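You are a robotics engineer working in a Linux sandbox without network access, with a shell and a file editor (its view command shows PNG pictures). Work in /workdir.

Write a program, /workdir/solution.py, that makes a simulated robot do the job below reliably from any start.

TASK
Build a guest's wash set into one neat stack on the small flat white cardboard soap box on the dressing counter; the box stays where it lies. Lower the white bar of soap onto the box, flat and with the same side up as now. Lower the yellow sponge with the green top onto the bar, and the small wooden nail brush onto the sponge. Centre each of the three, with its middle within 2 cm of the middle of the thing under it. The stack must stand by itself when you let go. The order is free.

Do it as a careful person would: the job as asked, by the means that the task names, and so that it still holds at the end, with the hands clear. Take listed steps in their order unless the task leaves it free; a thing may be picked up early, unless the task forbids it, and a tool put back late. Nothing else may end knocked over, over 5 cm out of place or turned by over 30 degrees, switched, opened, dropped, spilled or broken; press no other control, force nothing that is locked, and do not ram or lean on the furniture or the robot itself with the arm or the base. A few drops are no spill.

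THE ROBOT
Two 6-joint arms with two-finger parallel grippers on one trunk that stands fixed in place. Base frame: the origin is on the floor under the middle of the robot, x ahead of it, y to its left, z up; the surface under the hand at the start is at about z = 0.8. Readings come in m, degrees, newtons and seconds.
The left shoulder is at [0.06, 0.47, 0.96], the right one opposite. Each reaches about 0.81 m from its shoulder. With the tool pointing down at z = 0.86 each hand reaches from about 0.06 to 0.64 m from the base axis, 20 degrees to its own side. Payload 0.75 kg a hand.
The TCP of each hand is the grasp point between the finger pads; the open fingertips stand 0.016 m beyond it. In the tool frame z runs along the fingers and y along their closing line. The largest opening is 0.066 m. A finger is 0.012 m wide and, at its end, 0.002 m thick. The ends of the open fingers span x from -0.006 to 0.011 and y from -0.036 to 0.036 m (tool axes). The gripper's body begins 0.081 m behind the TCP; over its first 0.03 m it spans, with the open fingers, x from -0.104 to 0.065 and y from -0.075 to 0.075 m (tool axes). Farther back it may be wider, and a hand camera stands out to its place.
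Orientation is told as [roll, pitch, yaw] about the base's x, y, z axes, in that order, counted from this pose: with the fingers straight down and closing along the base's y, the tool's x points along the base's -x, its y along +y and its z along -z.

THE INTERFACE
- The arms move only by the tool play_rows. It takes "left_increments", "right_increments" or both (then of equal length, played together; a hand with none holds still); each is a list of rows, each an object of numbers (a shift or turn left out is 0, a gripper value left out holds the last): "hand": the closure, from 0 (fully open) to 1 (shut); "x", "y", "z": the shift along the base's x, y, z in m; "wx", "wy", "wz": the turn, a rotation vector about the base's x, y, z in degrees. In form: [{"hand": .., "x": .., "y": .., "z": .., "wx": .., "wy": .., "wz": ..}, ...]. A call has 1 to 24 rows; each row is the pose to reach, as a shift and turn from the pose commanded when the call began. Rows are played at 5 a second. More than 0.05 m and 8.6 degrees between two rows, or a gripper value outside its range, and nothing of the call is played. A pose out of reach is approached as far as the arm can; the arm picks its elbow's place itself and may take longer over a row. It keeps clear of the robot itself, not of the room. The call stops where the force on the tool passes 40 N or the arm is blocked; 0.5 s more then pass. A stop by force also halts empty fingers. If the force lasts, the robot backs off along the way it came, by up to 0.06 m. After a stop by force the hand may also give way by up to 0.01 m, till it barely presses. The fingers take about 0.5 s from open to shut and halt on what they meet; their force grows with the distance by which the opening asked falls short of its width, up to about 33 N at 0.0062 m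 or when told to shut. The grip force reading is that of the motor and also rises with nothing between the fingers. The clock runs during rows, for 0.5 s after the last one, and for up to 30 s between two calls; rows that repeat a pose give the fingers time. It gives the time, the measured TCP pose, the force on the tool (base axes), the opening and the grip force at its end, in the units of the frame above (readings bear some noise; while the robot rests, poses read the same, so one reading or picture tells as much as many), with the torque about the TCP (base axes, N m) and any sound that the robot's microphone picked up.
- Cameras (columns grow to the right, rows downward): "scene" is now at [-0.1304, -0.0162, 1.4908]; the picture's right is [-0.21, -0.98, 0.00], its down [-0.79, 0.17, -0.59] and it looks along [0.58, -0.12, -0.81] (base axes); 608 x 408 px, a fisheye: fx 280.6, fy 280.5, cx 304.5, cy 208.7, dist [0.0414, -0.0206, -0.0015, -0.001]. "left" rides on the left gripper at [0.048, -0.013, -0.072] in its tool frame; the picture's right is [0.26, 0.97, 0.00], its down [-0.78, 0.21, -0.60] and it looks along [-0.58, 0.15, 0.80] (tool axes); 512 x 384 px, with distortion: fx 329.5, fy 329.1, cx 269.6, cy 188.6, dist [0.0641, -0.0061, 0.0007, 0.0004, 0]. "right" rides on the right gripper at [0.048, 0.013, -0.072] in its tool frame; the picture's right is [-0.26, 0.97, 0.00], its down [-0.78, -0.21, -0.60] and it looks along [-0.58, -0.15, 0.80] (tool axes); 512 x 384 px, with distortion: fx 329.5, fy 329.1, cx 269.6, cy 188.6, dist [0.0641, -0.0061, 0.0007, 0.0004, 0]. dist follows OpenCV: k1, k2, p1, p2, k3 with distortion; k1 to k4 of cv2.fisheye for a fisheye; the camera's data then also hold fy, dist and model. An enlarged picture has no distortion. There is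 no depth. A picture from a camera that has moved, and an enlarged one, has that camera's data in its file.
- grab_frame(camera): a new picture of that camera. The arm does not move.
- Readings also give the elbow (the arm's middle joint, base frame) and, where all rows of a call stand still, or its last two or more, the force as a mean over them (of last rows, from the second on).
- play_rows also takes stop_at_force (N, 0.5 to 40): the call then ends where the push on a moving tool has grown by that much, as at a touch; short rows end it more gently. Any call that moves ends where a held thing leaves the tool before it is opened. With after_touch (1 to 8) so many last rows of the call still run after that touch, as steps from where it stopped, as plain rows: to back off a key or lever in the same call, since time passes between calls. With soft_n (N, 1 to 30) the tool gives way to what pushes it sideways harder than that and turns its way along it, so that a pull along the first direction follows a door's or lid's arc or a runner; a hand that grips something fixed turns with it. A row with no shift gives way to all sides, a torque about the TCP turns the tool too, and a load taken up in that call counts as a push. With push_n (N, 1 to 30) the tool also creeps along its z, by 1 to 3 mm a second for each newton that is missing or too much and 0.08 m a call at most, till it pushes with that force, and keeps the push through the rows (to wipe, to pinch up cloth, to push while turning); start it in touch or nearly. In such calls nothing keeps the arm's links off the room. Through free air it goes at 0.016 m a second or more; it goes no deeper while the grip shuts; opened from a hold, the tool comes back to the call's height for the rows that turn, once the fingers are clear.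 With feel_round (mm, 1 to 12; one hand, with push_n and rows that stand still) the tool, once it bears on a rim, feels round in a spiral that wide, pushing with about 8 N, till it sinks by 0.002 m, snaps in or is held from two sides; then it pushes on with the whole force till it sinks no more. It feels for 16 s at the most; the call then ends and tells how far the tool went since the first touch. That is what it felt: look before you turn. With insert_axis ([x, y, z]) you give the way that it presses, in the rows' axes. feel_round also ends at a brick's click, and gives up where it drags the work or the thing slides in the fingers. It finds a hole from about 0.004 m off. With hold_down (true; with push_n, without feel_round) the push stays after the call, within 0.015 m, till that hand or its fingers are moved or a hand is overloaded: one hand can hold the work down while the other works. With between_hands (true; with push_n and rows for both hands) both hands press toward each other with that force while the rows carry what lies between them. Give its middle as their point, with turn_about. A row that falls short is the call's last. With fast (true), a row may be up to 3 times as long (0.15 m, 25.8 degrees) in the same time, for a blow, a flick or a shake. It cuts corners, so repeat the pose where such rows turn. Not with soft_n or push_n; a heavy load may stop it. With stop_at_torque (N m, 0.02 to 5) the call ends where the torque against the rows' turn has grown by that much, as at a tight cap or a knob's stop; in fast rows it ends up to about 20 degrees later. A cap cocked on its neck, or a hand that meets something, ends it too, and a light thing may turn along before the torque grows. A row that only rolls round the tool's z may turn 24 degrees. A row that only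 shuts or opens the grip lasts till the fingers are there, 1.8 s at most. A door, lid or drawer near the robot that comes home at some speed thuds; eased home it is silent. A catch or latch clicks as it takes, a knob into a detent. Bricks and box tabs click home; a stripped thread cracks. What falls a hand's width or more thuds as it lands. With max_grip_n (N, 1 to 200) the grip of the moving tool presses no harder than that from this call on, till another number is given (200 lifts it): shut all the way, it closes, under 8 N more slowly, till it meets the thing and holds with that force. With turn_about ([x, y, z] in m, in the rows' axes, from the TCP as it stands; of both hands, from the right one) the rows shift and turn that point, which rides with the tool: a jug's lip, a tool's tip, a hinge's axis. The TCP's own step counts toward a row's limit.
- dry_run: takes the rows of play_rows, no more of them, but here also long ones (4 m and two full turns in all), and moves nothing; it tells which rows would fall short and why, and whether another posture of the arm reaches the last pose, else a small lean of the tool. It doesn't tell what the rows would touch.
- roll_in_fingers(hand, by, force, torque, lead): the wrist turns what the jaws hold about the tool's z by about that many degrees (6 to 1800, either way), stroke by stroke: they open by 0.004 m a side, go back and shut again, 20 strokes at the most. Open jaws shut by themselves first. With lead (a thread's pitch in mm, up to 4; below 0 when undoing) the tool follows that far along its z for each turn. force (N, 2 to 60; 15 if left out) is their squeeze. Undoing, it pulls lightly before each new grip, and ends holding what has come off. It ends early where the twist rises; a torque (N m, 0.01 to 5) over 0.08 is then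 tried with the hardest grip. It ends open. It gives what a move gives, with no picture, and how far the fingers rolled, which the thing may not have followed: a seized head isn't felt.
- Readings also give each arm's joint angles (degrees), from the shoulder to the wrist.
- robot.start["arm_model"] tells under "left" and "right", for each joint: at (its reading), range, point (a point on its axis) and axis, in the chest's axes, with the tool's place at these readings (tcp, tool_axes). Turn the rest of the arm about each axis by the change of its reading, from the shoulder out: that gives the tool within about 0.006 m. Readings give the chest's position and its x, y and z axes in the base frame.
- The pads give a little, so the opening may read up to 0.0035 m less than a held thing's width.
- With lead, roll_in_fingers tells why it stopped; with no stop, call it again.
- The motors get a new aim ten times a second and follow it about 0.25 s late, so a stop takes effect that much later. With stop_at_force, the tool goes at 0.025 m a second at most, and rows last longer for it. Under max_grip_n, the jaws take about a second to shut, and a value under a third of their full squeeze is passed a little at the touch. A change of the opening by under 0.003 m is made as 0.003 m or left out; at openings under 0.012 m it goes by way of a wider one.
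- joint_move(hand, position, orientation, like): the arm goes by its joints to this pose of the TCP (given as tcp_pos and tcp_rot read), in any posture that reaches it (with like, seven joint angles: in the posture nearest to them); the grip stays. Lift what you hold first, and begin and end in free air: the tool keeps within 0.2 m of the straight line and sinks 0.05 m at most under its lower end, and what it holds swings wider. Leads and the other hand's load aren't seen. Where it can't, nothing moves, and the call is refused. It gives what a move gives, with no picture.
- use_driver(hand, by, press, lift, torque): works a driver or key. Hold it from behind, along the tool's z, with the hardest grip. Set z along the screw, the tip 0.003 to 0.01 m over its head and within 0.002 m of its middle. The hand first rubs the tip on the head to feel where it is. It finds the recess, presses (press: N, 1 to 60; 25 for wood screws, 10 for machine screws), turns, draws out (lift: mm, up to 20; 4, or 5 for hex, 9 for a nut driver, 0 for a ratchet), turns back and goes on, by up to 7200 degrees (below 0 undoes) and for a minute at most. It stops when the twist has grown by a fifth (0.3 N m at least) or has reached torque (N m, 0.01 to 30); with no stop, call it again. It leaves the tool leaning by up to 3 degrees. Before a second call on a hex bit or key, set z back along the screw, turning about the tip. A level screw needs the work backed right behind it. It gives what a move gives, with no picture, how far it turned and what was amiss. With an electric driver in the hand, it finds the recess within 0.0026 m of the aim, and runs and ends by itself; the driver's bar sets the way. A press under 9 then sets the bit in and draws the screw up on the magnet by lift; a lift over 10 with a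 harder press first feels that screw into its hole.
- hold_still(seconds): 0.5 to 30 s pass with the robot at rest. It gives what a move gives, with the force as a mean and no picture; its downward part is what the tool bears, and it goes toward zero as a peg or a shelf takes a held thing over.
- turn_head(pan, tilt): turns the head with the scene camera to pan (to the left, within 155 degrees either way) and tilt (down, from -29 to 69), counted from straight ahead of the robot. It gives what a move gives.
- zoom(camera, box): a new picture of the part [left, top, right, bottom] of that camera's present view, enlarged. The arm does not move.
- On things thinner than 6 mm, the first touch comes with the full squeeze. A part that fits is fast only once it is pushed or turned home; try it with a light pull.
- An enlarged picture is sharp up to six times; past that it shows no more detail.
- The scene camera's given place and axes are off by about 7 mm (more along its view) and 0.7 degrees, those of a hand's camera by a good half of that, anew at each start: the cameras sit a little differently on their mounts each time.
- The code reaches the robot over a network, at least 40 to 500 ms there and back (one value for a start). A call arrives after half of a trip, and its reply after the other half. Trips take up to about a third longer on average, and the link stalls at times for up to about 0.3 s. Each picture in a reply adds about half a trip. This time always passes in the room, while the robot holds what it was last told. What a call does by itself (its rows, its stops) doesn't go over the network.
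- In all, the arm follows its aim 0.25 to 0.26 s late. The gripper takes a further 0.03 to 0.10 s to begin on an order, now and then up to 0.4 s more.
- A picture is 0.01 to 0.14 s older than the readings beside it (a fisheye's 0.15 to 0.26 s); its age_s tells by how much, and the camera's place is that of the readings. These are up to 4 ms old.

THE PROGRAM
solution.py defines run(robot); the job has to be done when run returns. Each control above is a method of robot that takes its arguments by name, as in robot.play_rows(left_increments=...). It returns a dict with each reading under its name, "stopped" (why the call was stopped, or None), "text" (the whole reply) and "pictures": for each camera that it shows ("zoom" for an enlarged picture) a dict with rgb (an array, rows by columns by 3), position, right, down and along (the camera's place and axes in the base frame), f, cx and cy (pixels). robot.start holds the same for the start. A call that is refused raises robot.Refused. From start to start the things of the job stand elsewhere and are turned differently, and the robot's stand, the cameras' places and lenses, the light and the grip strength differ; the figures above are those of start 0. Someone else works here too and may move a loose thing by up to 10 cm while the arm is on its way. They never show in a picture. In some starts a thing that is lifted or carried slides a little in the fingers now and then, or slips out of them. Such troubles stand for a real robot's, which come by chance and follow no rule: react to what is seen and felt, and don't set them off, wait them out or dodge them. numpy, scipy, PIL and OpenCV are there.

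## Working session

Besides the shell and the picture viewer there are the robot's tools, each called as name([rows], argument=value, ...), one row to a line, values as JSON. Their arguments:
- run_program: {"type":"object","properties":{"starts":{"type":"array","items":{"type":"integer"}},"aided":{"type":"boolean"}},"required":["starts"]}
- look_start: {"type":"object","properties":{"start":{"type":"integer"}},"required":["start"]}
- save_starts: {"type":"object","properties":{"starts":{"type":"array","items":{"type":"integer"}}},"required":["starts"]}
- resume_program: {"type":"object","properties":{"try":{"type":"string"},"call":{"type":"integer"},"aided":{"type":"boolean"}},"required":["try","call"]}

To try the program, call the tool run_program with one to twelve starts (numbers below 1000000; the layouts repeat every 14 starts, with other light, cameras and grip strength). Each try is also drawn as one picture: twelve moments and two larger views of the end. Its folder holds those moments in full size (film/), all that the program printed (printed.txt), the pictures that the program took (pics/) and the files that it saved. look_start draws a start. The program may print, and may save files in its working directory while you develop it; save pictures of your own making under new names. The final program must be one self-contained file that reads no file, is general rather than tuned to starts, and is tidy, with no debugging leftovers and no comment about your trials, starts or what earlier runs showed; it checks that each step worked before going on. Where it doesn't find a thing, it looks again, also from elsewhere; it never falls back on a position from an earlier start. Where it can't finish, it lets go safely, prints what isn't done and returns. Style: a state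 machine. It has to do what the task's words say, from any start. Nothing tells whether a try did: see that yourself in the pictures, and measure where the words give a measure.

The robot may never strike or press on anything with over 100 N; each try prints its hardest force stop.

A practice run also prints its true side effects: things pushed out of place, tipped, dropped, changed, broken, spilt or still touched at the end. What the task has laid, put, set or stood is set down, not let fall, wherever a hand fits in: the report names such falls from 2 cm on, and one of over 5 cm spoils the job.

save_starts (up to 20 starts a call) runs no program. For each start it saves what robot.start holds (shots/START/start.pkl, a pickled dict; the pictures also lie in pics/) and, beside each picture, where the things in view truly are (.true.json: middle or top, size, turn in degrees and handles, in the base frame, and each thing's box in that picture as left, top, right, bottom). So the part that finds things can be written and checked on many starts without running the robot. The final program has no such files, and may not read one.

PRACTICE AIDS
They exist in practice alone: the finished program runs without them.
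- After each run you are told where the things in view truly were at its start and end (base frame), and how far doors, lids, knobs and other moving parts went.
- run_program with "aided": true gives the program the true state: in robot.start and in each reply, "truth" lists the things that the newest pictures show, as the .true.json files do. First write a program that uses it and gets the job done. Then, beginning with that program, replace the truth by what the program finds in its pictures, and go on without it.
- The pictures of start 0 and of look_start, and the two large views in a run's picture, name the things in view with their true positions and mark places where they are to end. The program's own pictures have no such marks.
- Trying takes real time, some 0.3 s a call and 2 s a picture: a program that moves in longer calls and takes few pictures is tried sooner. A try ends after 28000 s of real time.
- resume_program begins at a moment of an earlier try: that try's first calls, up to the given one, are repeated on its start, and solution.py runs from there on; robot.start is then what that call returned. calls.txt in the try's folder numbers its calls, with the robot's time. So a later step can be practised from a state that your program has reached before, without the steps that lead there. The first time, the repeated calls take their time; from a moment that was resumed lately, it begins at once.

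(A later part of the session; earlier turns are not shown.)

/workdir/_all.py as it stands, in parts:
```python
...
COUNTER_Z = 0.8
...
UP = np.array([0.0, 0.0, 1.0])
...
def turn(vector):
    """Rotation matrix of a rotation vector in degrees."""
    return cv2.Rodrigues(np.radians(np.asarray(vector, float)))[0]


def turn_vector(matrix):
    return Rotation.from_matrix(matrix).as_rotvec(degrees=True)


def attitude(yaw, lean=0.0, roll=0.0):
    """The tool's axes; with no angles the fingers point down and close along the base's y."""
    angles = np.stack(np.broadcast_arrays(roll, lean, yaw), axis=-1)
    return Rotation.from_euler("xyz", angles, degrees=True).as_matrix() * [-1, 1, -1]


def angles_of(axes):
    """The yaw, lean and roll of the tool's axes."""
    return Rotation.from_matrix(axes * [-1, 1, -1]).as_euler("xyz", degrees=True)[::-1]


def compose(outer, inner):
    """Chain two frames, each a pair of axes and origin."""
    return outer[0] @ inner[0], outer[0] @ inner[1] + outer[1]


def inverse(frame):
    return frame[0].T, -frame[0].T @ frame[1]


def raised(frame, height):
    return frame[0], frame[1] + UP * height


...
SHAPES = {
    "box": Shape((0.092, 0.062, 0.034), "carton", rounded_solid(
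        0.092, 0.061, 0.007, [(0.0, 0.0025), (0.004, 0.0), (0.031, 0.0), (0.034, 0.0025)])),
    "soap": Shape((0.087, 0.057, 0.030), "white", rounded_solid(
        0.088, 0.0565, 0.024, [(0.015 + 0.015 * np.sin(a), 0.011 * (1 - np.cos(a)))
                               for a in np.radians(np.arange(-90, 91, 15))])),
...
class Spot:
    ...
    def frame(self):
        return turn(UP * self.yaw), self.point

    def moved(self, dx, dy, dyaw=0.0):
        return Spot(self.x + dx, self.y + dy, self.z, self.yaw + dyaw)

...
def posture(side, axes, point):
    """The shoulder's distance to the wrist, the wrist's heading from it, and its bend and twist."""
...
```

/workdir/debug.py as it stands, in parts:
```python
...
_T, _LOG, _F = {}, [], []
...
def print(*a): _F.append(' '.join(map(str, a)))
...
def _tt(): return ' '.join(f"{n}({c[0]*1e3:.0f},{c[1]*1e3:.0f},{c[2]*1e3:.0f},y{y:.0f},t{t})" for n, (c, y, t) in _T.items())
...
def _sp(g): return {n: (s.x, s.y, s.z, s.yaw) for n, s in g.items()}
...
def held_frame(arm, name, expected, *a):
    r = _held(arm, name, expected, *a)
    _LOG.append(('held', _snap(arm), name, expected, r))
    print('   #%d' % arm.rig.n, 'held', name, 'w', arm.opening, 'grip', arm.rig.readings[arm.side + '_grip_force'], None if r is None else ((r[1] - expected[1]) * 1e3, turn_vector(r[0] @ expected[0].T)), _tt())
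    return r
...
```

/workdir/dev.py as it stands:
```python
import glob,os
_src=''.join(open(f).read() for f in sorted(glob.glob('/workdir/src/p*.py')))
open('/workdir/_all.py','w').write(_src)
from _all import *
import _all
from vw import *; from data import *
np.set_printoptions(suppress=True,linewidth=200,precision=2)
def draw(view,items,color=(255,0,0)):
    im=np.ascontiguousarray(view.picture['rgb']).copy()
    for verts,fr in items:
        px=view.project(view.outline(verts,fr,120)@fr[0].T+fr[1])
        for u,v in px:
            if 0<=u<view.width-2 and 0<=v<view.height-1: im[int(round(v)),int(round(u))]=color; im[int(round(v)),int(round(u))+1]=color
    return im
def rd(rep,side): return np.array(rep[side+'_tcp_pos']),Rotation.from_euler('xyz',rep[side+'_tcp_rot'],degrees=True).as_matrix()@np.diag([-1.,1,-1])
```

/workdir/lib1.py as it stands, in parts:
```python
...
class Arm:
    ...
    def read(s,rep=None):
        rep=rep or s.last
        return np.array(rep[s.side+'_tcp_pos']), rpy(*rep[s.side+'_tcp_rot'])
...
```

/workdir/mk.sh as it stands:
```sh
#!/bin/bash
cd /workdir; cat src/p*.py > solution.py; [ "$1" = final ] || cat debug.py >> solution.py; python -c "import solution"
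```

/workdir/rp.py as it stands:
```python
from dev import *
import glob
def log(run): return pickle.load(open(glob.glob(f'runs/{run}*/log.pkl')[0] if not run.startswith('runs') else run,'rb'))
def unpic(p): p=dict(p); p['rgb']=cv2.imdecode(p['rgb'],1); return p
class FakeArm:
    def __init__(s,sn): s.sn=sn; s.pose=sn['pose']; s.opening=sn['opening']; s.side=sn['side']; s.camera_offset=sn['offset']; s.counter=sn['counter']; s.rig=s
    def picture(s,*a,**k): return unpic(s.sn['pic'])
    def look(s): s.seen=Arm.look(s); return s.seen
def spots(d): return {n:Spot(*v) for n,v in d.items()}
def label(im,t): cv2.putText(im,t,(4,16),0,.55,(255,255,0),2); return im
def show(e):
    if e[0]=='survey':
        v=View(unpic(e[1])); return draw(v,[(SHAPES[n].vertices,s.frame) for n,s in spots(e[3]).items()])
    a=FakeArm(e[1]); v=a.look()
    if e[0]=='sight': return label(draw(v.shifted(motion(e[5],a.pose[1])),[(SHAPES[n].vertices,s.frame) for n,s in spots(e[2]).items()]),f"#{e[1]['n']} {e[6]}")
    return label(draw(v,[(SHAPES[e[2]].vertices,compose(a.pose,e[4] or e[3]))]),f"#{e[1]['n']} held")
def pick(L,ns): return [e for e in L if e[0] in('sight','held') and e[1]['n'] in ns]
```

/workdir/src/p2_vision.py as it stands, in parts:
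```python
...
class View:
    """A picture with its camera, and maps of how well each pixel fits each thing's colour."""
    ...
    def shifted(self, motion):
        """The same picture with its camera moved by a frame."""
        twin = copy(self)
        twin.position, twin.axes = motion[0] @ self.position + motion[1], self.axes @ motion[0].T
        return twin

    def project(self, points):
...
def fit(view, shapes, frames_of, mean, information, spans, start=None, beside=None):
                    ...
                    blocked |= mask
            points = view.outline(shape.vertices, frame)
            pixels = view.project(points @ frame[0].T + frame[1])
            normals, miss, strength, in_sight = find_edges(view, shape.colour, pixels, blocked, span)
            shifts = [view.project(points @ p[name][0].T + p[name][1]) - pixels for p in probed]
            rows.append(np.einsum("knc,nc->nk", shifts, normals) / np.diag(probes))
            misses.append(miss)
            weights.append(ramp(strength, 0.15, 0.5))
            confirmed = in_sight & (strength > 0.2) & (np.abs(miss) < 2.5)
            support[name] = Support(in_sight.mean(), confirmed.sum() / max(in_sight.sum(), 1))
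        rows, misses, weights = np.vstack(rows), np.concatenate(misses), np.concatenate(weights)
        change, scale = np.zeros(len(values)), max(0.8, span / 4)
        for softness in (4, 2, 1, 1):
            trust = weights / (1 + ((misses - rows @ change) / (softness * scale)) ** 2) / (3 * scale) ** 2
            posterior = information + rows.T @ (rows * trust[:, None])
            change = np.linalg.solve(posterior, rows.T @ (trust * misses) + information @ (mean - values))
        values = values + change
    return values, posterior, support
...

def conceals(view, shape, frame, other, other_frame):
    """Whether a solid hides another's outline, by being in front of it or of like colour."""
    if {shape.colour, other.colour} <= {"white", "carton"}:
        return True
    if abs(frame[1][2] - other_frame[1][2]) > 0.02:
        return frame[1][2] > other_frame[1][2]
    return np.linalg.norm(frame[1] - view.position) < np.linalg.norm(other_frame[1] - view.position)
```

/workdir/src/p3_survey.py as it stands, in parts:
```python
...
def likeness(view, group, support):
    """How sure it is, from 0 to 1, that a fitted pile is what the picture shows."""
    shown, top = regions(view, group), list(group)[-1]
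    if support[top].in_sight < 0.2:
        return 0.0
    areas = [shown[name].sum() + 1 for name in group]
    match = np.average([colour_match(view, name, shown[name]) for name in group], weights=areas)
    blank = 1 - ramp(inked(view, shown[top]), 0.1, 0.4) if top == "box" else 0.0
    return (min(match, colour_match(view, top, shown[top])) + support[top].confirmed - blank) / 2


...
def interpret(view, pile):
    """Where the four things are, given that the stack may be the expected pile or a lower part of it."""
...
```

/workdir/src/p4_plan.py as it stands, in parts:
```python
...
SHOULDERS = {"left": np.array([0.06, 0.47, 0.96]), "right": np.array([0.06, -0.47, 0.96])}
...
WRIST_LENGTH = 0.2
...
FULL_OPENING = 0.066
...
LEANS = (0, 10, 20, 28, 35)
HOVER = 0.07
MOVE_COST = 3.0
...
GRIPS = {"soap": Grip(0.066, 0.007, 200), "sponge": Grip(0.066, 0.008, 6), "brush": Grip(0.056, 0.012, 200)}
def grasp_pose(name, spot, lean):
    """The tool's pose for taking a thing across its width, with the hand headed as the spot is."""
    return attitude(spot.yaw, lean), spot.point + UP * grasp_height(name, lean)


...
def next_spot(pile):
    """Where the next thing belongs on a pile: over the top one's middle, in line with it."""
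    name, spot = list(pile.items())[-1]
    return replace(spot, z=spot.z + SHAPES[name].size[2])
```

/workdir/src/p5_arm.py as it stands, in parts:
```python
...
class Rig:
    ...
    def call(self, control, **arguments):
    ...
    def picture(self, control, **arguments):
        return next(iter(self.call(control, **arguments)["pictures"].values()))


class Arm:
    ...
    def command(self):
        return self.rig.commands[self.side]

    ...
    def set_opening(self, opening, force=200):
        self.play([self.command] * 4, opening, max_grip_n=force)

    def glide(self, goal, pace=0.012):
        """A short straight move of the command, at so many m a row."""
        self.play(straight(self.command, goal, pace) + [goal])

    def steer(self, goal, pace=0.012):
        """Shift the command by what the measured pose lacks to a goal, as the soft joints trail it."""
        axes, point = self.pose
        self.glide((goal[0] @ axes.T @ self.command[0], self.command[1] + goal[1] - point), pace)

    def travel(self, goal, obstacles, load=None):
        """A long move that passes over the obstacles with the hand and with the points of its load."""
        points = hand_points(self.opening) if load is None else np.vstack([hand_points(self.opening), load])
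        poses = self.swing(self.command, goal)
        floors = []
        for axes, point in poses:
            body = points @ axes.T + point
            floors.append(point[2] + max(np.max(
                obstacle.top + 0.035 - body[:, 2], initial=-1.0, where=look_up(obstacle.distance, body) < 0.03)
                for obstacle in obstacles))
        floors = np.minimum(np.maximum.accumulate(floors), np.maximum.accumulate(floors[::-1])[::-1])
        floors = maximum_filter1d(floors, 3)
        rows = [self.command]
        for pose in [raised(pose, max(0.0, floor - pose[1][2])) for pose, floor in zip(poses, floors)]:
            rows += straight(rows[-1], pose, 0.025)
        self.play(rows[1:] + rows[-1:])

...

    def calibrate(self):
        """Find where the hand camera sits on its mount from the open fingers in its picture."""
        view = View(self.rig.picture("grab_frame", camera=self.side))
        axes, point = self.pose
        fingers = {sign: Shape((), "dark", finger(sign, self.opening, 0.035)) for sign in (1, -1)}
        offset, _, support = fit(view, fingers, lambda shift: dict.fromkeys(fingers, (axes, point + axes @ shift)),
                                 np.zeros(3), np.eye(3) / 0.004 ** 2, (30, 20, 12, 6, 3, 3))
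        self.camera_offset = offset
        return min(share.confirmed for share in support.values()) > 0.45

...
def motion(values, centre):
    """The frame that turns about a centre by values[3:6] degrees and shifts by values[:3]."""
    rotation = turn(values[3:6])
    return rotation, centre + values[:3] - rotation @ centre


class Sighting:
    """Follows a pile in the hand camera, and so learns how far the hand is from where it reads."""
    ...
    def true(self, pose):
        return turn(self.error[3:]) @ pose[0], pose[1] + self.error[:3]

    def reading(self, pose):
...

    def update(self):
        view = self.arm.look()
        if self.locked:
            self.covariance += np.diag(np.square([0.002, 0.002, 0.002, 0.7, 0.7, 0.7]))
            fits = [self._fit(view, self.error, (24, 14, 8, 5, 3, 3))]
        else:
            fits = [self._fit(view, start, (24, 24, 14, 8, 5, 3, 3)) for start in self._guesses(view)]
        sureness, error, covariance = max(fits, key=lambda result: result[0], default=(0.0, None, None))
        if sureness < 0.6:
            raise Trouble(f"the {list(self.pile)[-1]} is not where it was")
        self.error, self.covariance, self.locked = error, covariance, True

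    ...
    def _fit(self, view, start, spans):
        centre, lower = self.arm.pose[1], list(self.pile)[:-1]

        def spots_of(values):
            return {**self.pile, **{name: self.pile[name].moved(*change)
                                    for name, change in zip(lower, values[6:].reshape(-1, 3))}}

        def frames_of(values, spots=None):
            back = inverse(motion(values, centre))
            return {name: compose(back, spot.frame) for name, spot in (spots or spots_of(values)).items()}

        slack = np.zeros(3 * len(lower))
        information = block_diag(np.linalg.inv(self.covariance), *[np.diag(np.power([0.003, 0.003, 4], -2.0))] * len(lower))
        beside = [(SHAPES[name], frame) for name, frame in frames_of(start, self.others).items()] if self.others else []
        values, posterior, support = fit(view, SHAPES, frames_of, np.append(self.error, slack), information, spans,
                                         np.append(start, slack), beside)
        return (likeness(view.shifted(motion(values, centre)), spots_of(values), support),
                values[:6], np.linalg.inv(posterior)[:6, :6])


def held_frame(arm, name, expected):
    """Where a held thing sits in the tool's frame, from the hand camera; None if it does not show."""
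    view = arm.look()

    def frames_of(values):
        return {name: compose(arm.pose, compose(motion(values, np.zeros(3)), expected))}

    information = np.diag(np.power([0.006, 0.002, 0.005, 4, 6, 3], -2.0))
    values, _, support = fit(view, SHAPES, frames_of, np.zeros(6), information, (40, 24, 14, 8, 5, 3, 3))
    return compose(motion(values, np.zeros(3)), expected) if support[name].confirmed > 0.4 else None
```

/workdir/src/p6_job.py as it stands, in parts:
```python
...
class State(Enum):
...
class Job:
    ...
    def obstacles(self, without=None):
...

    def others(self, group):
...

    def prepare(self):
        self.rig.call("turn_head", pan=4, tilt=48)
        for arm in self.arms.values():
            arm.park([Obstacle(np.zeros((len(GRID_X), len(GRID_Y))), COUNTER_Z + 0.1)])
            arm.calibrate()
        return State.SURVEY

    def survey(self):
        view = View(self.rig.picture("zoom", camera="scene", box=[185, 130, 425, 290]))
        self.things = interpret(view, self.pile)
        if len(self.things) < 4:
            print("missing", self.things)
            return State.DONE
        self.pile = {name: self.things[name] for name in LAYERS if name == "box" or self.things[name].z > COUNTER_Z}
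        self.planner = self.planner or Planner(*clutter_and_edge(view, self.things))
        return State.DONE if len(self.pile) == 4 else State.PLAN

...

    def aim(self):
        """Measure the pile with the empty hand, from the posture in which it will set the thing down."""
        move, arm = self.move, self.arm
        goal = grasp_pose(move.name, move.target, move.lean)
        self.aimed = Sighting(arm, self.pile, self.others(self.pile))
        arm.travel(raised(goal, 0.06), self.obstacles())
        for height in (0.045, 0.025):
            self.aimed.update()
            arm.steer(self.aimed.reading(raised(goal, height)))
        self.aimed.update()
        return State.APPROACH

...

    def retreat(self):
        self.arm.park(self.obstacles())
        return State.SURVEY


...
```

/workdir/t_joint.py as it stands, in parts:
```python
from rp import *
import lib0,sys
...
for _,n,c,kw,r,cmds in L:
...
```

```bash
cd /workdir && python t_joint.py 007_start7 left 0 18 | head -12; python t_joint.py 007_start7 left 48 62 | head -9; python - <<'E'
from rp import *
L=[e for e in log('007_start7') if e[0]=='call' and e[2]=='play_rows']
for _,n,c,kw,r,cmds in L:
    side='left'
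    if side+'_increments' not in kw: continue
    row=kw[side+'_increments'][-1]; R,p=cmds[side]
    R=turn([row['wx'],row['wy'],row['wz']])@R; p=p+[row['x'],row['y'],row['z']]
    pm,Rm=rd(r,side)
    if n<62 or len(kw['left_increments'])>8: print(n,len(kw['left_increments']),'cmd',p*1000,angles_of(R),'err',(pm-p)*1000,'rot',turn_vector(Rm@R.T),'tool',turn_vector(Rm@R.T)@R,'stretch',round(float(posture(side,R,p)[0]),3),r['left_ft_force'])
E
head -30 runs/007_start7/calls.txt | cut -c1-250
```

```text
8 dcmd [ 26.93  15.18  -0.65 -10.01  -3.89 -90.96] dq [ 26.02  14.18  -0.22  -8.84  -2.85 -91.68] lag [ 0.79  0.71 -0.19 -1.13 -1.34  0.68]
9 dcmd [ 14.7   23.33 -14.53 -15.15 -39.4  -85.08] dq [ 15.47  23.85 -15.19 -15.48 -37.96 -85.34] lag [ 0.03  0.19  0.47 -0.8  -2.78  0.93]
11 dcmd [ 0.28  4.44 -2.08 -4.98 -3.96  5.24] dq [ 0.13  4.44 -1.91 -4.39 -4.19  4.42] lag [ 0.18  0.19  0.3  -1.39 -2.55  1.75]
13 dcmd [ 0.03  1.86  0.91 -1.53 -2.26  2.22] dq [ 0.1   1.78  0.05 -1.48 -2.29  2.33] lag [ 0.1   0.27  1.16 -1.44 -2.52  1.65]
15 dcmd [  1.65  25.88 -52.94   7.65  32.54  -1.32] dq [  1.56  26.99 -53.3    6.68  32.77  -0.6 ] lag [ 0.19 -0.84  1.52 -0.47 -2.75  0.92]
16 dcmd [ 0.  0.  0.  0.  0. -0.] dq [ 0.05  0.15 -0.2   0.05 -0.02  0.02] lag [ 0.14 -0.99  1.72 -0.52 -2.73  0.91]
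18 dcmd [-0.25  4.08 -5.03 -1.76 -1.95  1.48] dq [-0.04  3.93 -4.72 -1.3  -1.7   1.27] lag [-0.07 -0.85  1.41 -0.98 -2.97  1.12]
ik-read [-0.   -0.07  0.07  0.04  0.02  0.02] [0.03 0.05 0.08 0.06 0.07 0.07]
j0 dir+1 0.15: n  7  0.05±0.11 | j0 dir+1 1: n 16  0.13±0.26 | j0 dir-1 0.15: n 16 -0.12±0.14 | j0 dir-1 1: n 15 -0.08±0.21 | 
j1 dir+1 0.15: n 27  0.10±0.75 | j1 dir+1 1: n 45 -0.04±0.61 | j1 dir-1 0.15: n  8 -2.69±0.67 | j1 dir-1 1: n 22 -1.98±0.27 | 
j2 dir+1 0.15: n 30  1.09±0.89 | j2 dir+1 1: n 34  1.25±0.93 | j2 dir-1 0.15: n 25  0.97±0.77 | j2 dir-1 1: n 40  0.58±0.93 | 
j3 dir+1 0.15: n 27 -0.42±0.53 | j3 dir+1 1: n 26 -0.12±0.50 | j3 dir-1 0.15: n 30 -0.82±0.53 | j3 dir-1 1: n 27 -0.88±0.47 | 
48 dcmd [ 0.   -2.83 -4.1   1.44  6.24 -3.34] dq [-0.01 -0.04 -4.73  1.36  6.44 -3.25] lag [-0.01 -3.06  1.14 -0.4  -2.46  0.64]
49 dcmd [-18.26 -57.72  68.91  14.99   1.21   6.86] dq [-18.31 -58.78  68.35  14.69   0.84   7.01] lag [ 0.04 -2.    1.71 -0.1  -2.1   0.49]
50 dcmd [-24.78 -20.28   8.08  10.1   17.03 -12.47] dq [-24.87 -20.29   7.95   9.81  17.19 -12.17] lag [ 0.13 -1.99  1.83  0.19 -2.26  0.2 ]
52 dcmd [ 39.1   33.06 -10.84 -22.7  -39.18  -1.13] dq [ 39.36  30.89  -9.42 -21.89 -38.63  -1.45] lag [-0.13  0.19  0.42 -0.63 -2.81  0.52]
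53 dcmd [ 2.53  5.46 -4.34 -2.46 -4.1  -1.3 ] dq [ 2.48  5.26 -4.17 -1.99 -4.08 -1.47] lag [-0.07  0.39  0.25 -1.1  -2.83  0.69]
55 dcmd [ 0.44  4.87 -2.66 -5.75 -3.44  5.35] dq [ 0.45  5.04 -2.48 -5.86 -3.84  4.66] lag [-0.08  0.22  0.08 -0.99 -2.43  1.38]
57 dcmd [-0.28  1.46  1.41 -0.71 -2.75  2.1 ] dq [ 0.01  1.33  0.67 -0.65 -2.63  2.12] lag [-0.37  0.35  0.82 -1.04 -2.55  1.37]
59 dcmd [  1.79  25.82 -52.8    7.62  32.45  -1.38] dq [  1.2   26.81 -52.84   6.89  31.99  -0.66] lag [ 0.21 -0.64  0.86 -0.32 -2.09  0.64]
60 dcmd [0. 0. 0. 0. 0. 0.] dq [ 0.02  0.08 -0.17  0.01  0.09 -0.02] lag [ 0.2  -0.71  1.03 -0.33 -2.18  0.66]
2 17 cmd [ 300.  423. 1040.] [38.47  0.    0.  ] err [ 0.2 -0.4  0. ] rot [ 0.11  0.34 -0.07] tool [-0.3   0.2   0.07] stretch 0.372 [11.0, -3.4, 7.2]
8 18 cmd [297.38 328.09 975.67] [-81.73  14.42  -0.  ] err [-5.08  3.91  2.83] rot [-0.34  1.42  0.71] tool [ 1.58 -0.13 -0.32] stretch 0.374 [-9.6, 8.2, -2.7]
9 17 cmd [399.58 118.96 915.13] [165.13  28.     0.  ] err [-2.88  6.04  1.07] rot [1.79 1.18 0.6 ] tool [ 1.54 -1.6   0.14] stretch 0.431 [-7.3, 10.4, 0.8]
11 4 cmd [415.34 102.74 897.44] [165.73  31.03   0.63] err [-2.44  6.86 -0.24] rot [1.88 1.3  0.44] tool [ 1.51 -1.73  0.38] stretch 0.439 [-9.2, 12.3, 1.5]
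13 3 cmd [415.   102.14 879.12] [165.87  30.8    0.71] err [0.5  2.36 5.58] rot [1.06 0.66 0.54] tool [ 1.02 -0.9  -0.03] stretch 0.436 [2.0, -2.1, 6.6]
15 10 cmd [480.26   8.3  906.13] [179.35  28.     0.  ] err [-1.26  5.2  -2.53] rot [1.71 1.38 0.52] tool [ 1.74 -1.39  0.33] stretch 0.578 [-17.7, 26.2, -4.3]
16 4 cmd [480.26   8.3  906.13] [179.35  28.     0.  ] err [-1.46  4.2  -3.03] rot [1.62 1.38 0.48] tool [ 1.64 -1.39  0.33] stretch 0.578 [-15.9, 24.2, -3.9]
18 3 cmd [497.23  -3.82 896.89] [-178.97   30.91    2.27] err [-5.13  3.72 -4.59] rot [1.77 1.93 0.3 ] tool [ 1.7  -1.92  0.59] stretch 0.585 [-18.9, 25.9, -1.2]
20 3 cmd [500.18  -4.61 878.69] [-179.05   31.77    1.49] err [-1.98  3.71  0.61] rot [1.09 1.19 0.52] tool [ 1.21 -1.17  0.11] stretch 0.585 [2.9, -5.2, 5.7]
22 2 cmd [497.22  -5.55 873.39] [-179.84   30.89   -0.14] err [-2.22  4.95 -4.29] rot [1.43 1.29 0.67] tool [ 1.58 -1.29  0.16] stretch 0.588 [-2.8, 5.0, 2.5]
24 2 cmd [497.66  -6.35 878.29] [-179.59   30.97    0.46] err [-2.96  3.95 -5.49] rot [1.69 1.47 0.48] tool [ 1.71 -1.46  0.45] stretch 0.588 [0.3, -0.9, 3.5]
26 3 cmd [498.66  -5.88 865.49] [-179.69   31.02   -0.21] err [-2.66  2.98 -4.89] rot [1.55 1.52 0.4 ] tool [ 1.54 -1.51  0.47] stretch 0.588 [-20.5, 29.7, -0.5]
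28 2 cmd [498.41  -4.23 864.67] [-179.48   30.88    0.06] err [-2.71  1.73 -6.47] rot [1.87 1.58 0.16] tool [ 1.7  -1.56  0.82] stretch 0.587 [8.0, -12.7, 3.5]
30 2 cmd [498.71  -2.84 866.24] [-178.8    30.81    0.86] err [ -4.51   3.94 -21.84] rot [2.81 2.24 0.22] tool [ 2.57 -2.2   1.25] stretch 0.585 [0.1, -0.3, -4.8]
32 3 cmd [500.37  -4.52 881.6 ] [-177.98   31.28    2.36] err [ -5.67   4.32 -30.  ] rot [3.38 2.55 0.06] tool [ 2.99 -2.49  1.65] stretch 0.585 [15.9, -23.6, -4.7]
34 2 cmd [501.75  -4.77 889.65] [-177.33   31.35    3.3 ] err [ -5.05   3.87 -28.85] rot [3.46 2.96 0.27] tool [ 3.21 -2.88  1.47] stretch 0.586 [10.8, -15.3, -3.5]
36 3 cmd [501.45  -4.21 872.74] [-177.45   31.7     3.6 ] err [ -6.15   4.31 -28.54] rot [3.28 3.1  0.31] tool [ 3.06 -3.04  1.34] stretch 0.581 [22.1, -32.0, -3.0]
38 2 cmd [502.25  -4.57 861.33] [-177.4   31.8    3.6] err [ -5.25   3.47 -20.33] rot [2.76 2.49 0.28] tool [ 2.59 -2.44  1.12] stretch 0.58 [17.5, -23.9, -1.2]
40 2 cmd [501.26  -3.59 852.84] [-177.45   31.11    3.23] err [ -4.96   3.29 -15.74] rot [2.29 1.89 0.22] tool [ 2.15 -1.85  0.94] stretch 0.58 [4.1, -8.1, -0.9]
42 2 cmd [500.73  -3.53 848.47] [-177.63   30.46    2.78] err [ -4.83   3.83 -12.07] rot [1.84 1.72 0.21] tool [ 1.75 -1.68  0.7 ] stretch 0.581 [4.7, -7.6, -1.0]
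44 3 cmd [500.9   -3.95 835.86] [-177.86   30.19    2.22] err [-4.1   4.65 -2.56] rot [1.63 1.34 0.3 ] tool [ 1.6  -1.3   0.53] stretch 0.582 [-15.5, 19.5, 3.1]
46 2 cmd [500.11  -4.66 826.19] [-178.19   29.71    1.83] err [-3.51  5.06 -2.19] rot [1.65 1.25 0.43] tool [ 1.68 -1.22  0.43] stretch 0.583 [-18.1, 26.8, 2.5]
48 6 cmd [500.11  -4.66 876.19] [-178.19   29.71    1.83] err [ -5.51   7.66 -29.49] rot [3.49 2.68 0.51] tool [ 3.36 -2.6   1.25] stretch 0.589 [-3.5, 4.2, -7.9]
49 18 cmd [369.79 286.41 981.03] [-150.64   10.7     0.66] err [ 1.61 -0.71 -4.03] rot [ 1.46  1.95 -0.06] tool [ 2.18 -0.99  0.46] stretch 0.404 [12.2, -9.3, -0.1]
50 10 cmd [ 300.  423. 1040.] [-135.14   -0.      0.  ] err [2.2 0.8 1.1] rot [ 0.64  2.33 -0.08] tool [ 2.1  -1.2   0.08] stretch 0.372 [11.6, -3.4, 2.2]
52 18 cmd [391.65 159.88 928.27] [171.42  25.05   0.  ] err [-4.45  5.32  1.13] rot [1.67 1.32 0.64] tool [ 1.59 -1.55  0.04] stretch 0.415 [-9.2, 10.0, -1.0]
53 3 cmd [399.59 118.95 915.13] [165.13  28.     0.  ] err [-4.79  6.15  1.17] rot [1.58 1.45 0.86] tool [ 1.42 -1.8  -0.22] stretch 0.431 [-9.7, 12.8, 0.3]
55 4 cmd [417.   101.68 897.43] [165.06  31.31  -0.24] err [-3.9   6.22 -0.73] rot [1.97 1.13 0.29] tool [ 1.53 -1.59  0.6 ] stretch 0.441 [-9.8, 12.0, 2.3]
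57 3 cmd [416.04 102.71 879.33] [166.08  30.81   0.77] err [-2.94  1.29  4.67] rot [1.37 0.59 0.12] tool [ 1.08 -0.91  0.5 ] stretch 0.436 [2.2, -4.2, 5.5]
59 10 cmd [480.21   8.28 906.13] [179.27  28.     0.  ] err [-0.91  5.32 -3.63] rot [1.53 1.18 0.51] tool [ 1.58 -1.2   0.26] stretch 0.578 [-18.0, 26.5, -3.2]
60 4 cmd [480.21   8.28 906.13] [179.27  28.     0.  ] err [-0.91  5.02 -3.53] rot [1.53 1.18 0.51] tool [ 1.58 -1.2   0.26] stretch 0.578 [-15.7, 23.3, -2.3]
89 18 cmd [369.24 286.25 980.99] [-150.92   10.56    0.61] err [ 1.26  0.25 -3.69] rot [ 1.44  1.89 -0.09] tool [ 2.13 -0.96  0.48] stretch 0.404 [12.0, -9.7, 0.6]
90 10 cmd [ 300.  423. 1040.] [-135.42    0.     -0.  ] err [ 3.8 -0.1  0.6] rot [0.65 1.9  0.01] tool [ 1.8  -0.9  -0.01] stretch 0.372 [13.5, -4.1, 4.3]
92 18 cmd [391.7  159.84 928.27] [171.4   25.05   0.  ] err [-3.9   6.36  0.83] rot [1.69 1.42 0.76] tool [ 1.64 -1.65 -0.07] stretch 0.415 [-9.4, 10.9, -0.9]
99 10 cmd [480.3    8.28 906.13] [179.3  28.    0. ] err [-1.3   4.82 -2.83] rot [1.62 1.38 0.52] tool [ 1.66 -1.4   0.29] stretch 0.578 [-17.1, 27.2, -3.6]
129 12 cmd [414.53 110.4  914.15] [165.51  28.03   1.38] err [ -3.23   3.8  -16.45] rot [3.22 2.07 0.38] tool [ 2.47 -2.83  0.82] stretch 0.444 [11.3, -16.7, -5.1]
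146 18 cmd [ 307.24  409.29 1033.36] [-154.12    1.86    0.31] err [-0.74  1.01 -2.76] rot [ 1.14  2.28 -0.25] tool [ 2.01 -1.56  0.3 ] stretch 0.37 [2.5, -2.5, -5.6]
149 18 cmd [395.01 136.79 952.2 ] [166.04  18.89   0.  ] err [-4.11  7.41  0.3 ] rot [1.65 1.54 0.97] tool [ 1.47 -1.89 -0.52] stretch 0.456 [-9.2, 12.3, -1.9]
153 18 cmd [ 300.  423. 1040.] [-156.94    0.     -0.  ] err [ 3.9 -0.1  1.3] rot [ 1.01  1.73 -0.28] tool [ 1.6  -1.2   0.28] stretch 0.372 [13.6, -2.9, 4.3]
156 18 cmd [399.57 117.04 947.04] [163.04  20.     0.  ] err [-3.67  5.66 -0.14] rot [1.52 1.11 0.96] tool [ 1.38 -1.51 -0.51] stretch 0.465 [-10.7, 13.4, -1.3]
163 18 cmd [412.56 246.85 911.13] [-67.65  20.34   0.38] err [-3.06  1.85  2.37] rot [-0.45  1.01 -0.24] tool [ 0.95 -0.04  0.61] stretch 0.495 [-15.9, 11.2, -2.3]
164 10 cmd [413.32 212.11 911.13] [-0.32 20.   -0.  ] err [-3.82  3.49  1.47] rot [-0.18  0.5  -0.31] tool [0.07 0.5  0.36] stretch 0.514 [-16.2, 10.0, -0.3]
184 18 cmd [435.09 227.64 925.06] [-106.39   19.58    0.15] err [ -1.39   3.46 -11.86] rot [1.2  2.93 1.02] tool [3.31 0.33 0.09] stretch 0.494 [16.4, -12.6, -1.4]
185 13 cmd [418.47 109.91 929.99] [165.65  19.96  -0.21] err [ -2.47   4.19 -14.09] rot [2.95 1.99 0.65] tool [ 2.44 -2.66  0.21] stretch 0.478 [10.8, -13.9, -2.0]
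199 18 cmd [ 300.  423. 1040.] [-153.74    0.     -0.  ] err [3.  0.8 1.9] rot [ 0.73  1.69 -0.18] tool [ 1.4  -1.2   0.18] stretch 0.372 [13.4, -2.9, 3.5]
202 18 cmd [402.47 123.   983.04] [161.39  20.     0.  ] err [-4.37  6.6   0.36] rot [1.55 1.38 0.77] tool [ 1.23 -1.8  -0.37] stretch 0.477 [-10.6, 13.0, -2.9]
209 13 cmd [305.75  31.29 915.06] [-179.41   20.      0.  ] err [-1.25  3.91  2.64] rot [1.5  1.21 0.04] tool [ 1.44 -1.19  0.48] stretch 0.495 [-2.3, 7.4, 2.7]
233 15 cmd [416.84 124.57 958.4 ] [162.87  22.18   6.28] err [ -2.04   0.83 -14.6 ] rot [2.72 2.16 0.17] tool [ 1.88 -2.91  0.27] stretch 0.458 [9.3, -10.5, -3.5]
251 17 cmd [ 300.  423. 1040.] [-161.08    0.      0.  ] err [ 2.2  0.7 -0.6] rot [ 0.81  1.97 -0.14] tool [ 1.4  -1.6   0.14] stretch 0.372 [11.5, -2.8, 2.2]
1 1.5 s turn_head
2 5.6 s play_rows
3 5.8 s grab_frame
4 10.2 s play_rows
5 11.6 s play_rows
6 11.8 s grab_frame
7 12.1 s zoom
8 17.3 s play_rows
9 21.5 s play_rows
10 21.7 s grab_frame
11 23.4 s play_rows
12 23.6 s grab_frame
13 24.9 s play_rows
14 25.1 s grab_frame
15 28.0 s play_rows
16 29.5 s play_rows
17 29.6 s grab_frame
18 31.1 s play_rows
19 31.2 s grab_frame
20 32.6 s play_rows
21 32.8 s grab_frame
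22 34.0 s play_rows
23 34.1 s grab_frame
24 35.3 s play_rows
25 35.5 s grab_frame
26 36.9 s play_rows
27 37.1 s grab_frame
28 38.3 s play_rows
29 38.4 s grab_frame
30 39.7 s play_rows
```

```bash
cd /workdir && python - <<'E'
p=open('src/p5_arm.py').read()
a=p.index("    def steer("); b=p.index("    def travel(")
p=p[:a]+'''    def creep(self, goal, climb, stuck=False):
        """A small exact move: the shoulder alone climbs, and the wrist alone points the hand at the goal.

        The elbow rests and the shoulder keeps one direction, so their friction does not bend the path.
        A shoulder that has just reversed may be stuck, and is then not counted on to follow.
        """
        shoulder = SHOULDERS[self.side]
        radius = (self.pose[1] - shoulder) * [1, 1, 0]
        rotation = turn(np.degrees(np.cross(radius, UP) * climb / (radius @ radius)))
        tilt = rotation, shoulder - rotation @ shoulder
        axes, point = self.pose if stuck else compose(tilt, self.pose)
        along = axes[:, 2]
        aim = along[:2] + np.clip((goal[1] - point)[:2], -0.008, 0.008) / WRIST_LENGTH
        swivel = np.degrees(np.cross(along, np.append(aim, -np.sqrt(1 - aim @ aim))))
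        swivel += along * np.clip((turn_vector(goal[0] @ axes.T) - swivel)[2] / along[2], -4, 4)
        axes, point = compose(tilt, self.command)
        wrist, axes = point - WRIST_LENGTH * axes[:, 2], turn(swivel) @ axes
        self.glide((axes, wrist + WRIST_LENGTH * axes[:, 2]), 0.006)

    def rise(self, height):
        """Straight up from where the hand is."""
        start = self.pose
        for _ in range(14):
            risen = self.pose[1][2] - start[1][2]
            if risen > height:
                break
            self.creep(start, 0.008 if risen < 0.012 else 0.012, stuck=risen < 0.002)
            print("  up", ((self.pose[1] - start[1]) @ attitude(angles_of(start[0])[0]) * [1e3, 1e3, -1e3]).round(1))

'''+p[b:]
p=p.replace('''    def calibrate(self):''','''    def anchor(self):
        """Tell the arm its commanded pose outright, so that later shifts count from a known one."""
        axes, point = self.command
        self.rig.call("joint_move", hand=self.side, position=point.tolist(), orientation=angles_of(axes)[::-1].tolist(),
                      like=list(self.rig.readings[f"{self.side}_joint angles"]))

    def calibrate(self):''')
p=p.replace('''        sureness, error, covariance = max(fits, key=lambda result: result[0], default=(0.0, None, None))
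        if sureness < 0.6:''','''        sureness, error, covariance = max(fits, key=lambda result: result[0], default=(0.0, None, None))
        if sureness < (0.35 if self.locked else 0.65):''')
p=p.replace('''        return (likeness(view.shifted(motion(values, centre)), spots_of(values), support),
                values[:6], np.linalg.inv(posterior)[:6, :6])''','''        sureness = confirmed(support) if self.locked else likeness(
            view.shifted(motion(values, centre)), spots_of(values), support)
        return sureness, values[:6], np.linalg.inv(posterior)[:6, :6]''')
p=p.replace("[0.006, 0.002, 0.005, 4, 6, 3]","[0.006, 0.0005, 0.005, 2, 6, 1.5]")
open('src/p5_arm.py','w').write(p)
p=open('src/p2_vision.py').read()
p=p.replace('''def conceals(''','''def confirmed(support):
    """The share of all outlines in sight that lies on edges; little in sight counts for less."""
    return sum(share.in_sight * share.confirmed for share in support.values()) / max(
        sum(share.in_sight for share in support.values()), 0.35)


def conceals(''').replace("confirmed = in_sight & (strength","on_edge = in_sight & (strength").replace("confirmed.sum() / max","on_edge.sum() / max")
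open('src/p2_vision.py','w').write(p)
p=open('src/p3_survey.py').read()
p=p.replace('''    if support[top].in_sight < 0.2:
        return 0.0
''','').replace("+ support[top].confirmed - blank","+ confirmed(support) - blank")
open('src/p3_survey.py','w').write(p)
p=open('src/p4_plan.py').read()
p=p.replace("HOVER = 0.07","HOVER = 0.085").replace('''    """Where the next thing belongs on a pile: over the top one's middle, in line with it."""
    name, spot = list(pile.items())[-1]
    return replace(spot, z=spot.z + SHAPES[name].size[2])''','''    """Where the next thing belongs on a pile: over the top one's middle, in line with it.

    The sponge rocks on the soap's domed top, so the brush goes over the soap's ridge to balance it.
    """
    name, spot = list(pile.items())[-1]
    if name == "sponge":
        across = pile["soap"].frame[0][:, 1]
        spot = spot.moved(*across[:2] * np.clip((pile["soap"].point - spot.point) @ across, -0.008, 0.008))
    return replace(spot, z=spot.z + SHAPES[name].size[2])''')
open('src/p4_plan.py','w').write(p)
p=open('src/p6_job.py').read()
p=p.replace("            arm.calibrate()\n","            arm.anchor()\n            arm.calibrate()\n")
a=p.index("    def aim(self)"); b=p.index("    def retreat(")
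p=p[:a]+'''    def settle_over(self, sighting, goal, height):
        """Find a pile from above, then come down to a height over a goal pose on it."""
        arm = self.arm
        arm.travel(raised(goal, height + 0.035), self.obstacles())
        sighting.update()
        arm.glide(sighting.reading(raised(goal, height + 0.035)))
        sighting.update()
        arm.glide(sighting.reading(raised(goal, height)))
        sighting.update()

    def aim(self):
        """Measure the pile with the empty hand, from the posture in which it will set the thing down."""
        move, arm = self.move, self.arm
        goal = grasp_pose(move.name, move.target, move.lean)
        self.aimed = Sighting(arm, self.pile, self.others(self.pile))
        self.settle_over(self.aimed, goal, 0.025)
        pose = self.aimed.reading(goal)
        arm.creep(pose, min(0.0, pose[1][2] + 0.012 - arm.pose[1][2]))
        self.aimed.update()
        arm.rise(0.02)
        return State.APPROACH

    def approach(self):
        """Come down around the thing, steered by the hand camera."""
        move, arm = self.move, self.arm
        goal = grasp_pose(move.name, move.source, move.lean)
        group = {move.name: self.things[move.name]}
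        self.sighting = sighting = Sighting(arm, group, self.others(group))
        arm.set_opening(GRIPS[move.name].opening)
        self.settle_over(sighting, goal, HOVER - 0.035)
        for height, tolerance in ((0.04, 0.003), (0.031, 0.0008), (0.02, 0.002), (0.009, 0.003), (0.0, 0.004)):
            for _ in range(5):
                pose = sighting.reading(goal)
                arm.creep(pose, min(0.0, pose[1][2] + height - arm.pose[1][2]))
                sighting.update()
                miss = (sighting.true(arm.pose)[1] - goal[1] - UP * height) @ move.source.frame[0]
                print("  miss", height, (miss * 1000).round(1), angles_of(sighting.true(arm.pose)[0]) - angles_of(goal[0]))
                if abs(miss[1]) < tolerance and miss[2] < 0.003:
                    break
        return State.GRASP

    def grasp(self):
        move, arm = self.move, self.arm
        axes, point = compose(inverse(self.sighting.true(arm.pose)), move.source.frame)
        self.held = axes, point - [0, (point + axes[:, 2] * SHAPES[move.name].size[2] / 2)[1], 0]
        arm.set_opening(0.0, GRIPS[move.name].force)
        arm.rise(0.015)
        self.held = held_frame(arm, move.name, self.held) or self.held
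        return State.CARRY

    def release_pose(self):
        pose = compose(self.move.target.frame, inverse(self.held))
        return (self.aimed or self.sighting).reading(pose)

    def carry(self):
        move, arm = self.move, self.arm
        load = SHAPES[move.name].vertices[::3] @ self.held[0].T + self.held[1]
        arm.travel(raised(self.release_pose(), 0.048), self.obstacles(move.name), load)
        self.held = held_frame(arm, move.name, self.held) or self.held
        return State.LOWER

    def lower(self):
        arm, move = self.arm, self.move
        arm.glide(raised(self.release_pose(), 0.014))
        self.held = held_frame(arm, move.name, self.held) or self.held
        goal = self.release_pose()
        for _ in range(5):
            arm.creep(goal, min(0.0, goal[1][2] + 0.009 - arm.pose[1][2]))
            miss = arm.pose[1] - goal[1]
            print("  hov", (miss * 1000).round(1), angles_of(arm.pose[0]) - angles_of(goal[0]))
            if np.linalg.norm(miss[:2]) < 0.001 and miss[2] < 0.012:
                break
        lag, pressed = arm.pose[1][2] - arm.command[1][2], 0.0
        for _ in range(12):
            arm.creep(goal if pressed < 0.002 else arm.pose, -0.003, stuck=pressed >= 0.002)
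            pressed = arm.pose[1][2] - arm.command[1][2] - lag
            print("  low", ((arm.pose[1] - goal[1]) * 1000).round(1), round(pressed * 1000, 1), self.rig.readings[arm.side + "_ft_force"], _tt())
            if pressed > 0.005 and arm.pose[1][2] < goal[1][2] + 0.007:
                break
        arm.creep(arm.pose, pressed, stuck=True)
        return State.RELEASE

    def release(self):
        move, arm = self.move, self.arm
        held_frame(arm, move.name, self.held)
        arm.set_opening(FULL_OPENING)
        held_frame(arm, move.name, self.held)
        self.held = None
        self.things[move.name] = move.target
        if move.target.z > COUNTER_Z:
            self.pile[move.name] = move.target
        arm.rise(0.032)
        return State.RETREAT

'''+p[b:]
p=p.replace('''        self.things = interpret(view, self.pile)
''','''        self.things = interpret(view, self.pile)
        if "box" in self.things:
            u, v = View(self.rig.picture("grab_frame", camera="scene")).project(self.things["box"].point + UP * 0.055)
            _LOG.append(("close", self.rig.picture("zoom", camera="scene", box=[int(u) - 45, int(v) - 45, int(u) + 45, int(v) + 45]), _sp(self.things), dict(_T)))
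''').replace(", _tt())",")")
open('src/p6_job.py','w').write(p)
E
./mk.sh
```

```text
(no output)
```

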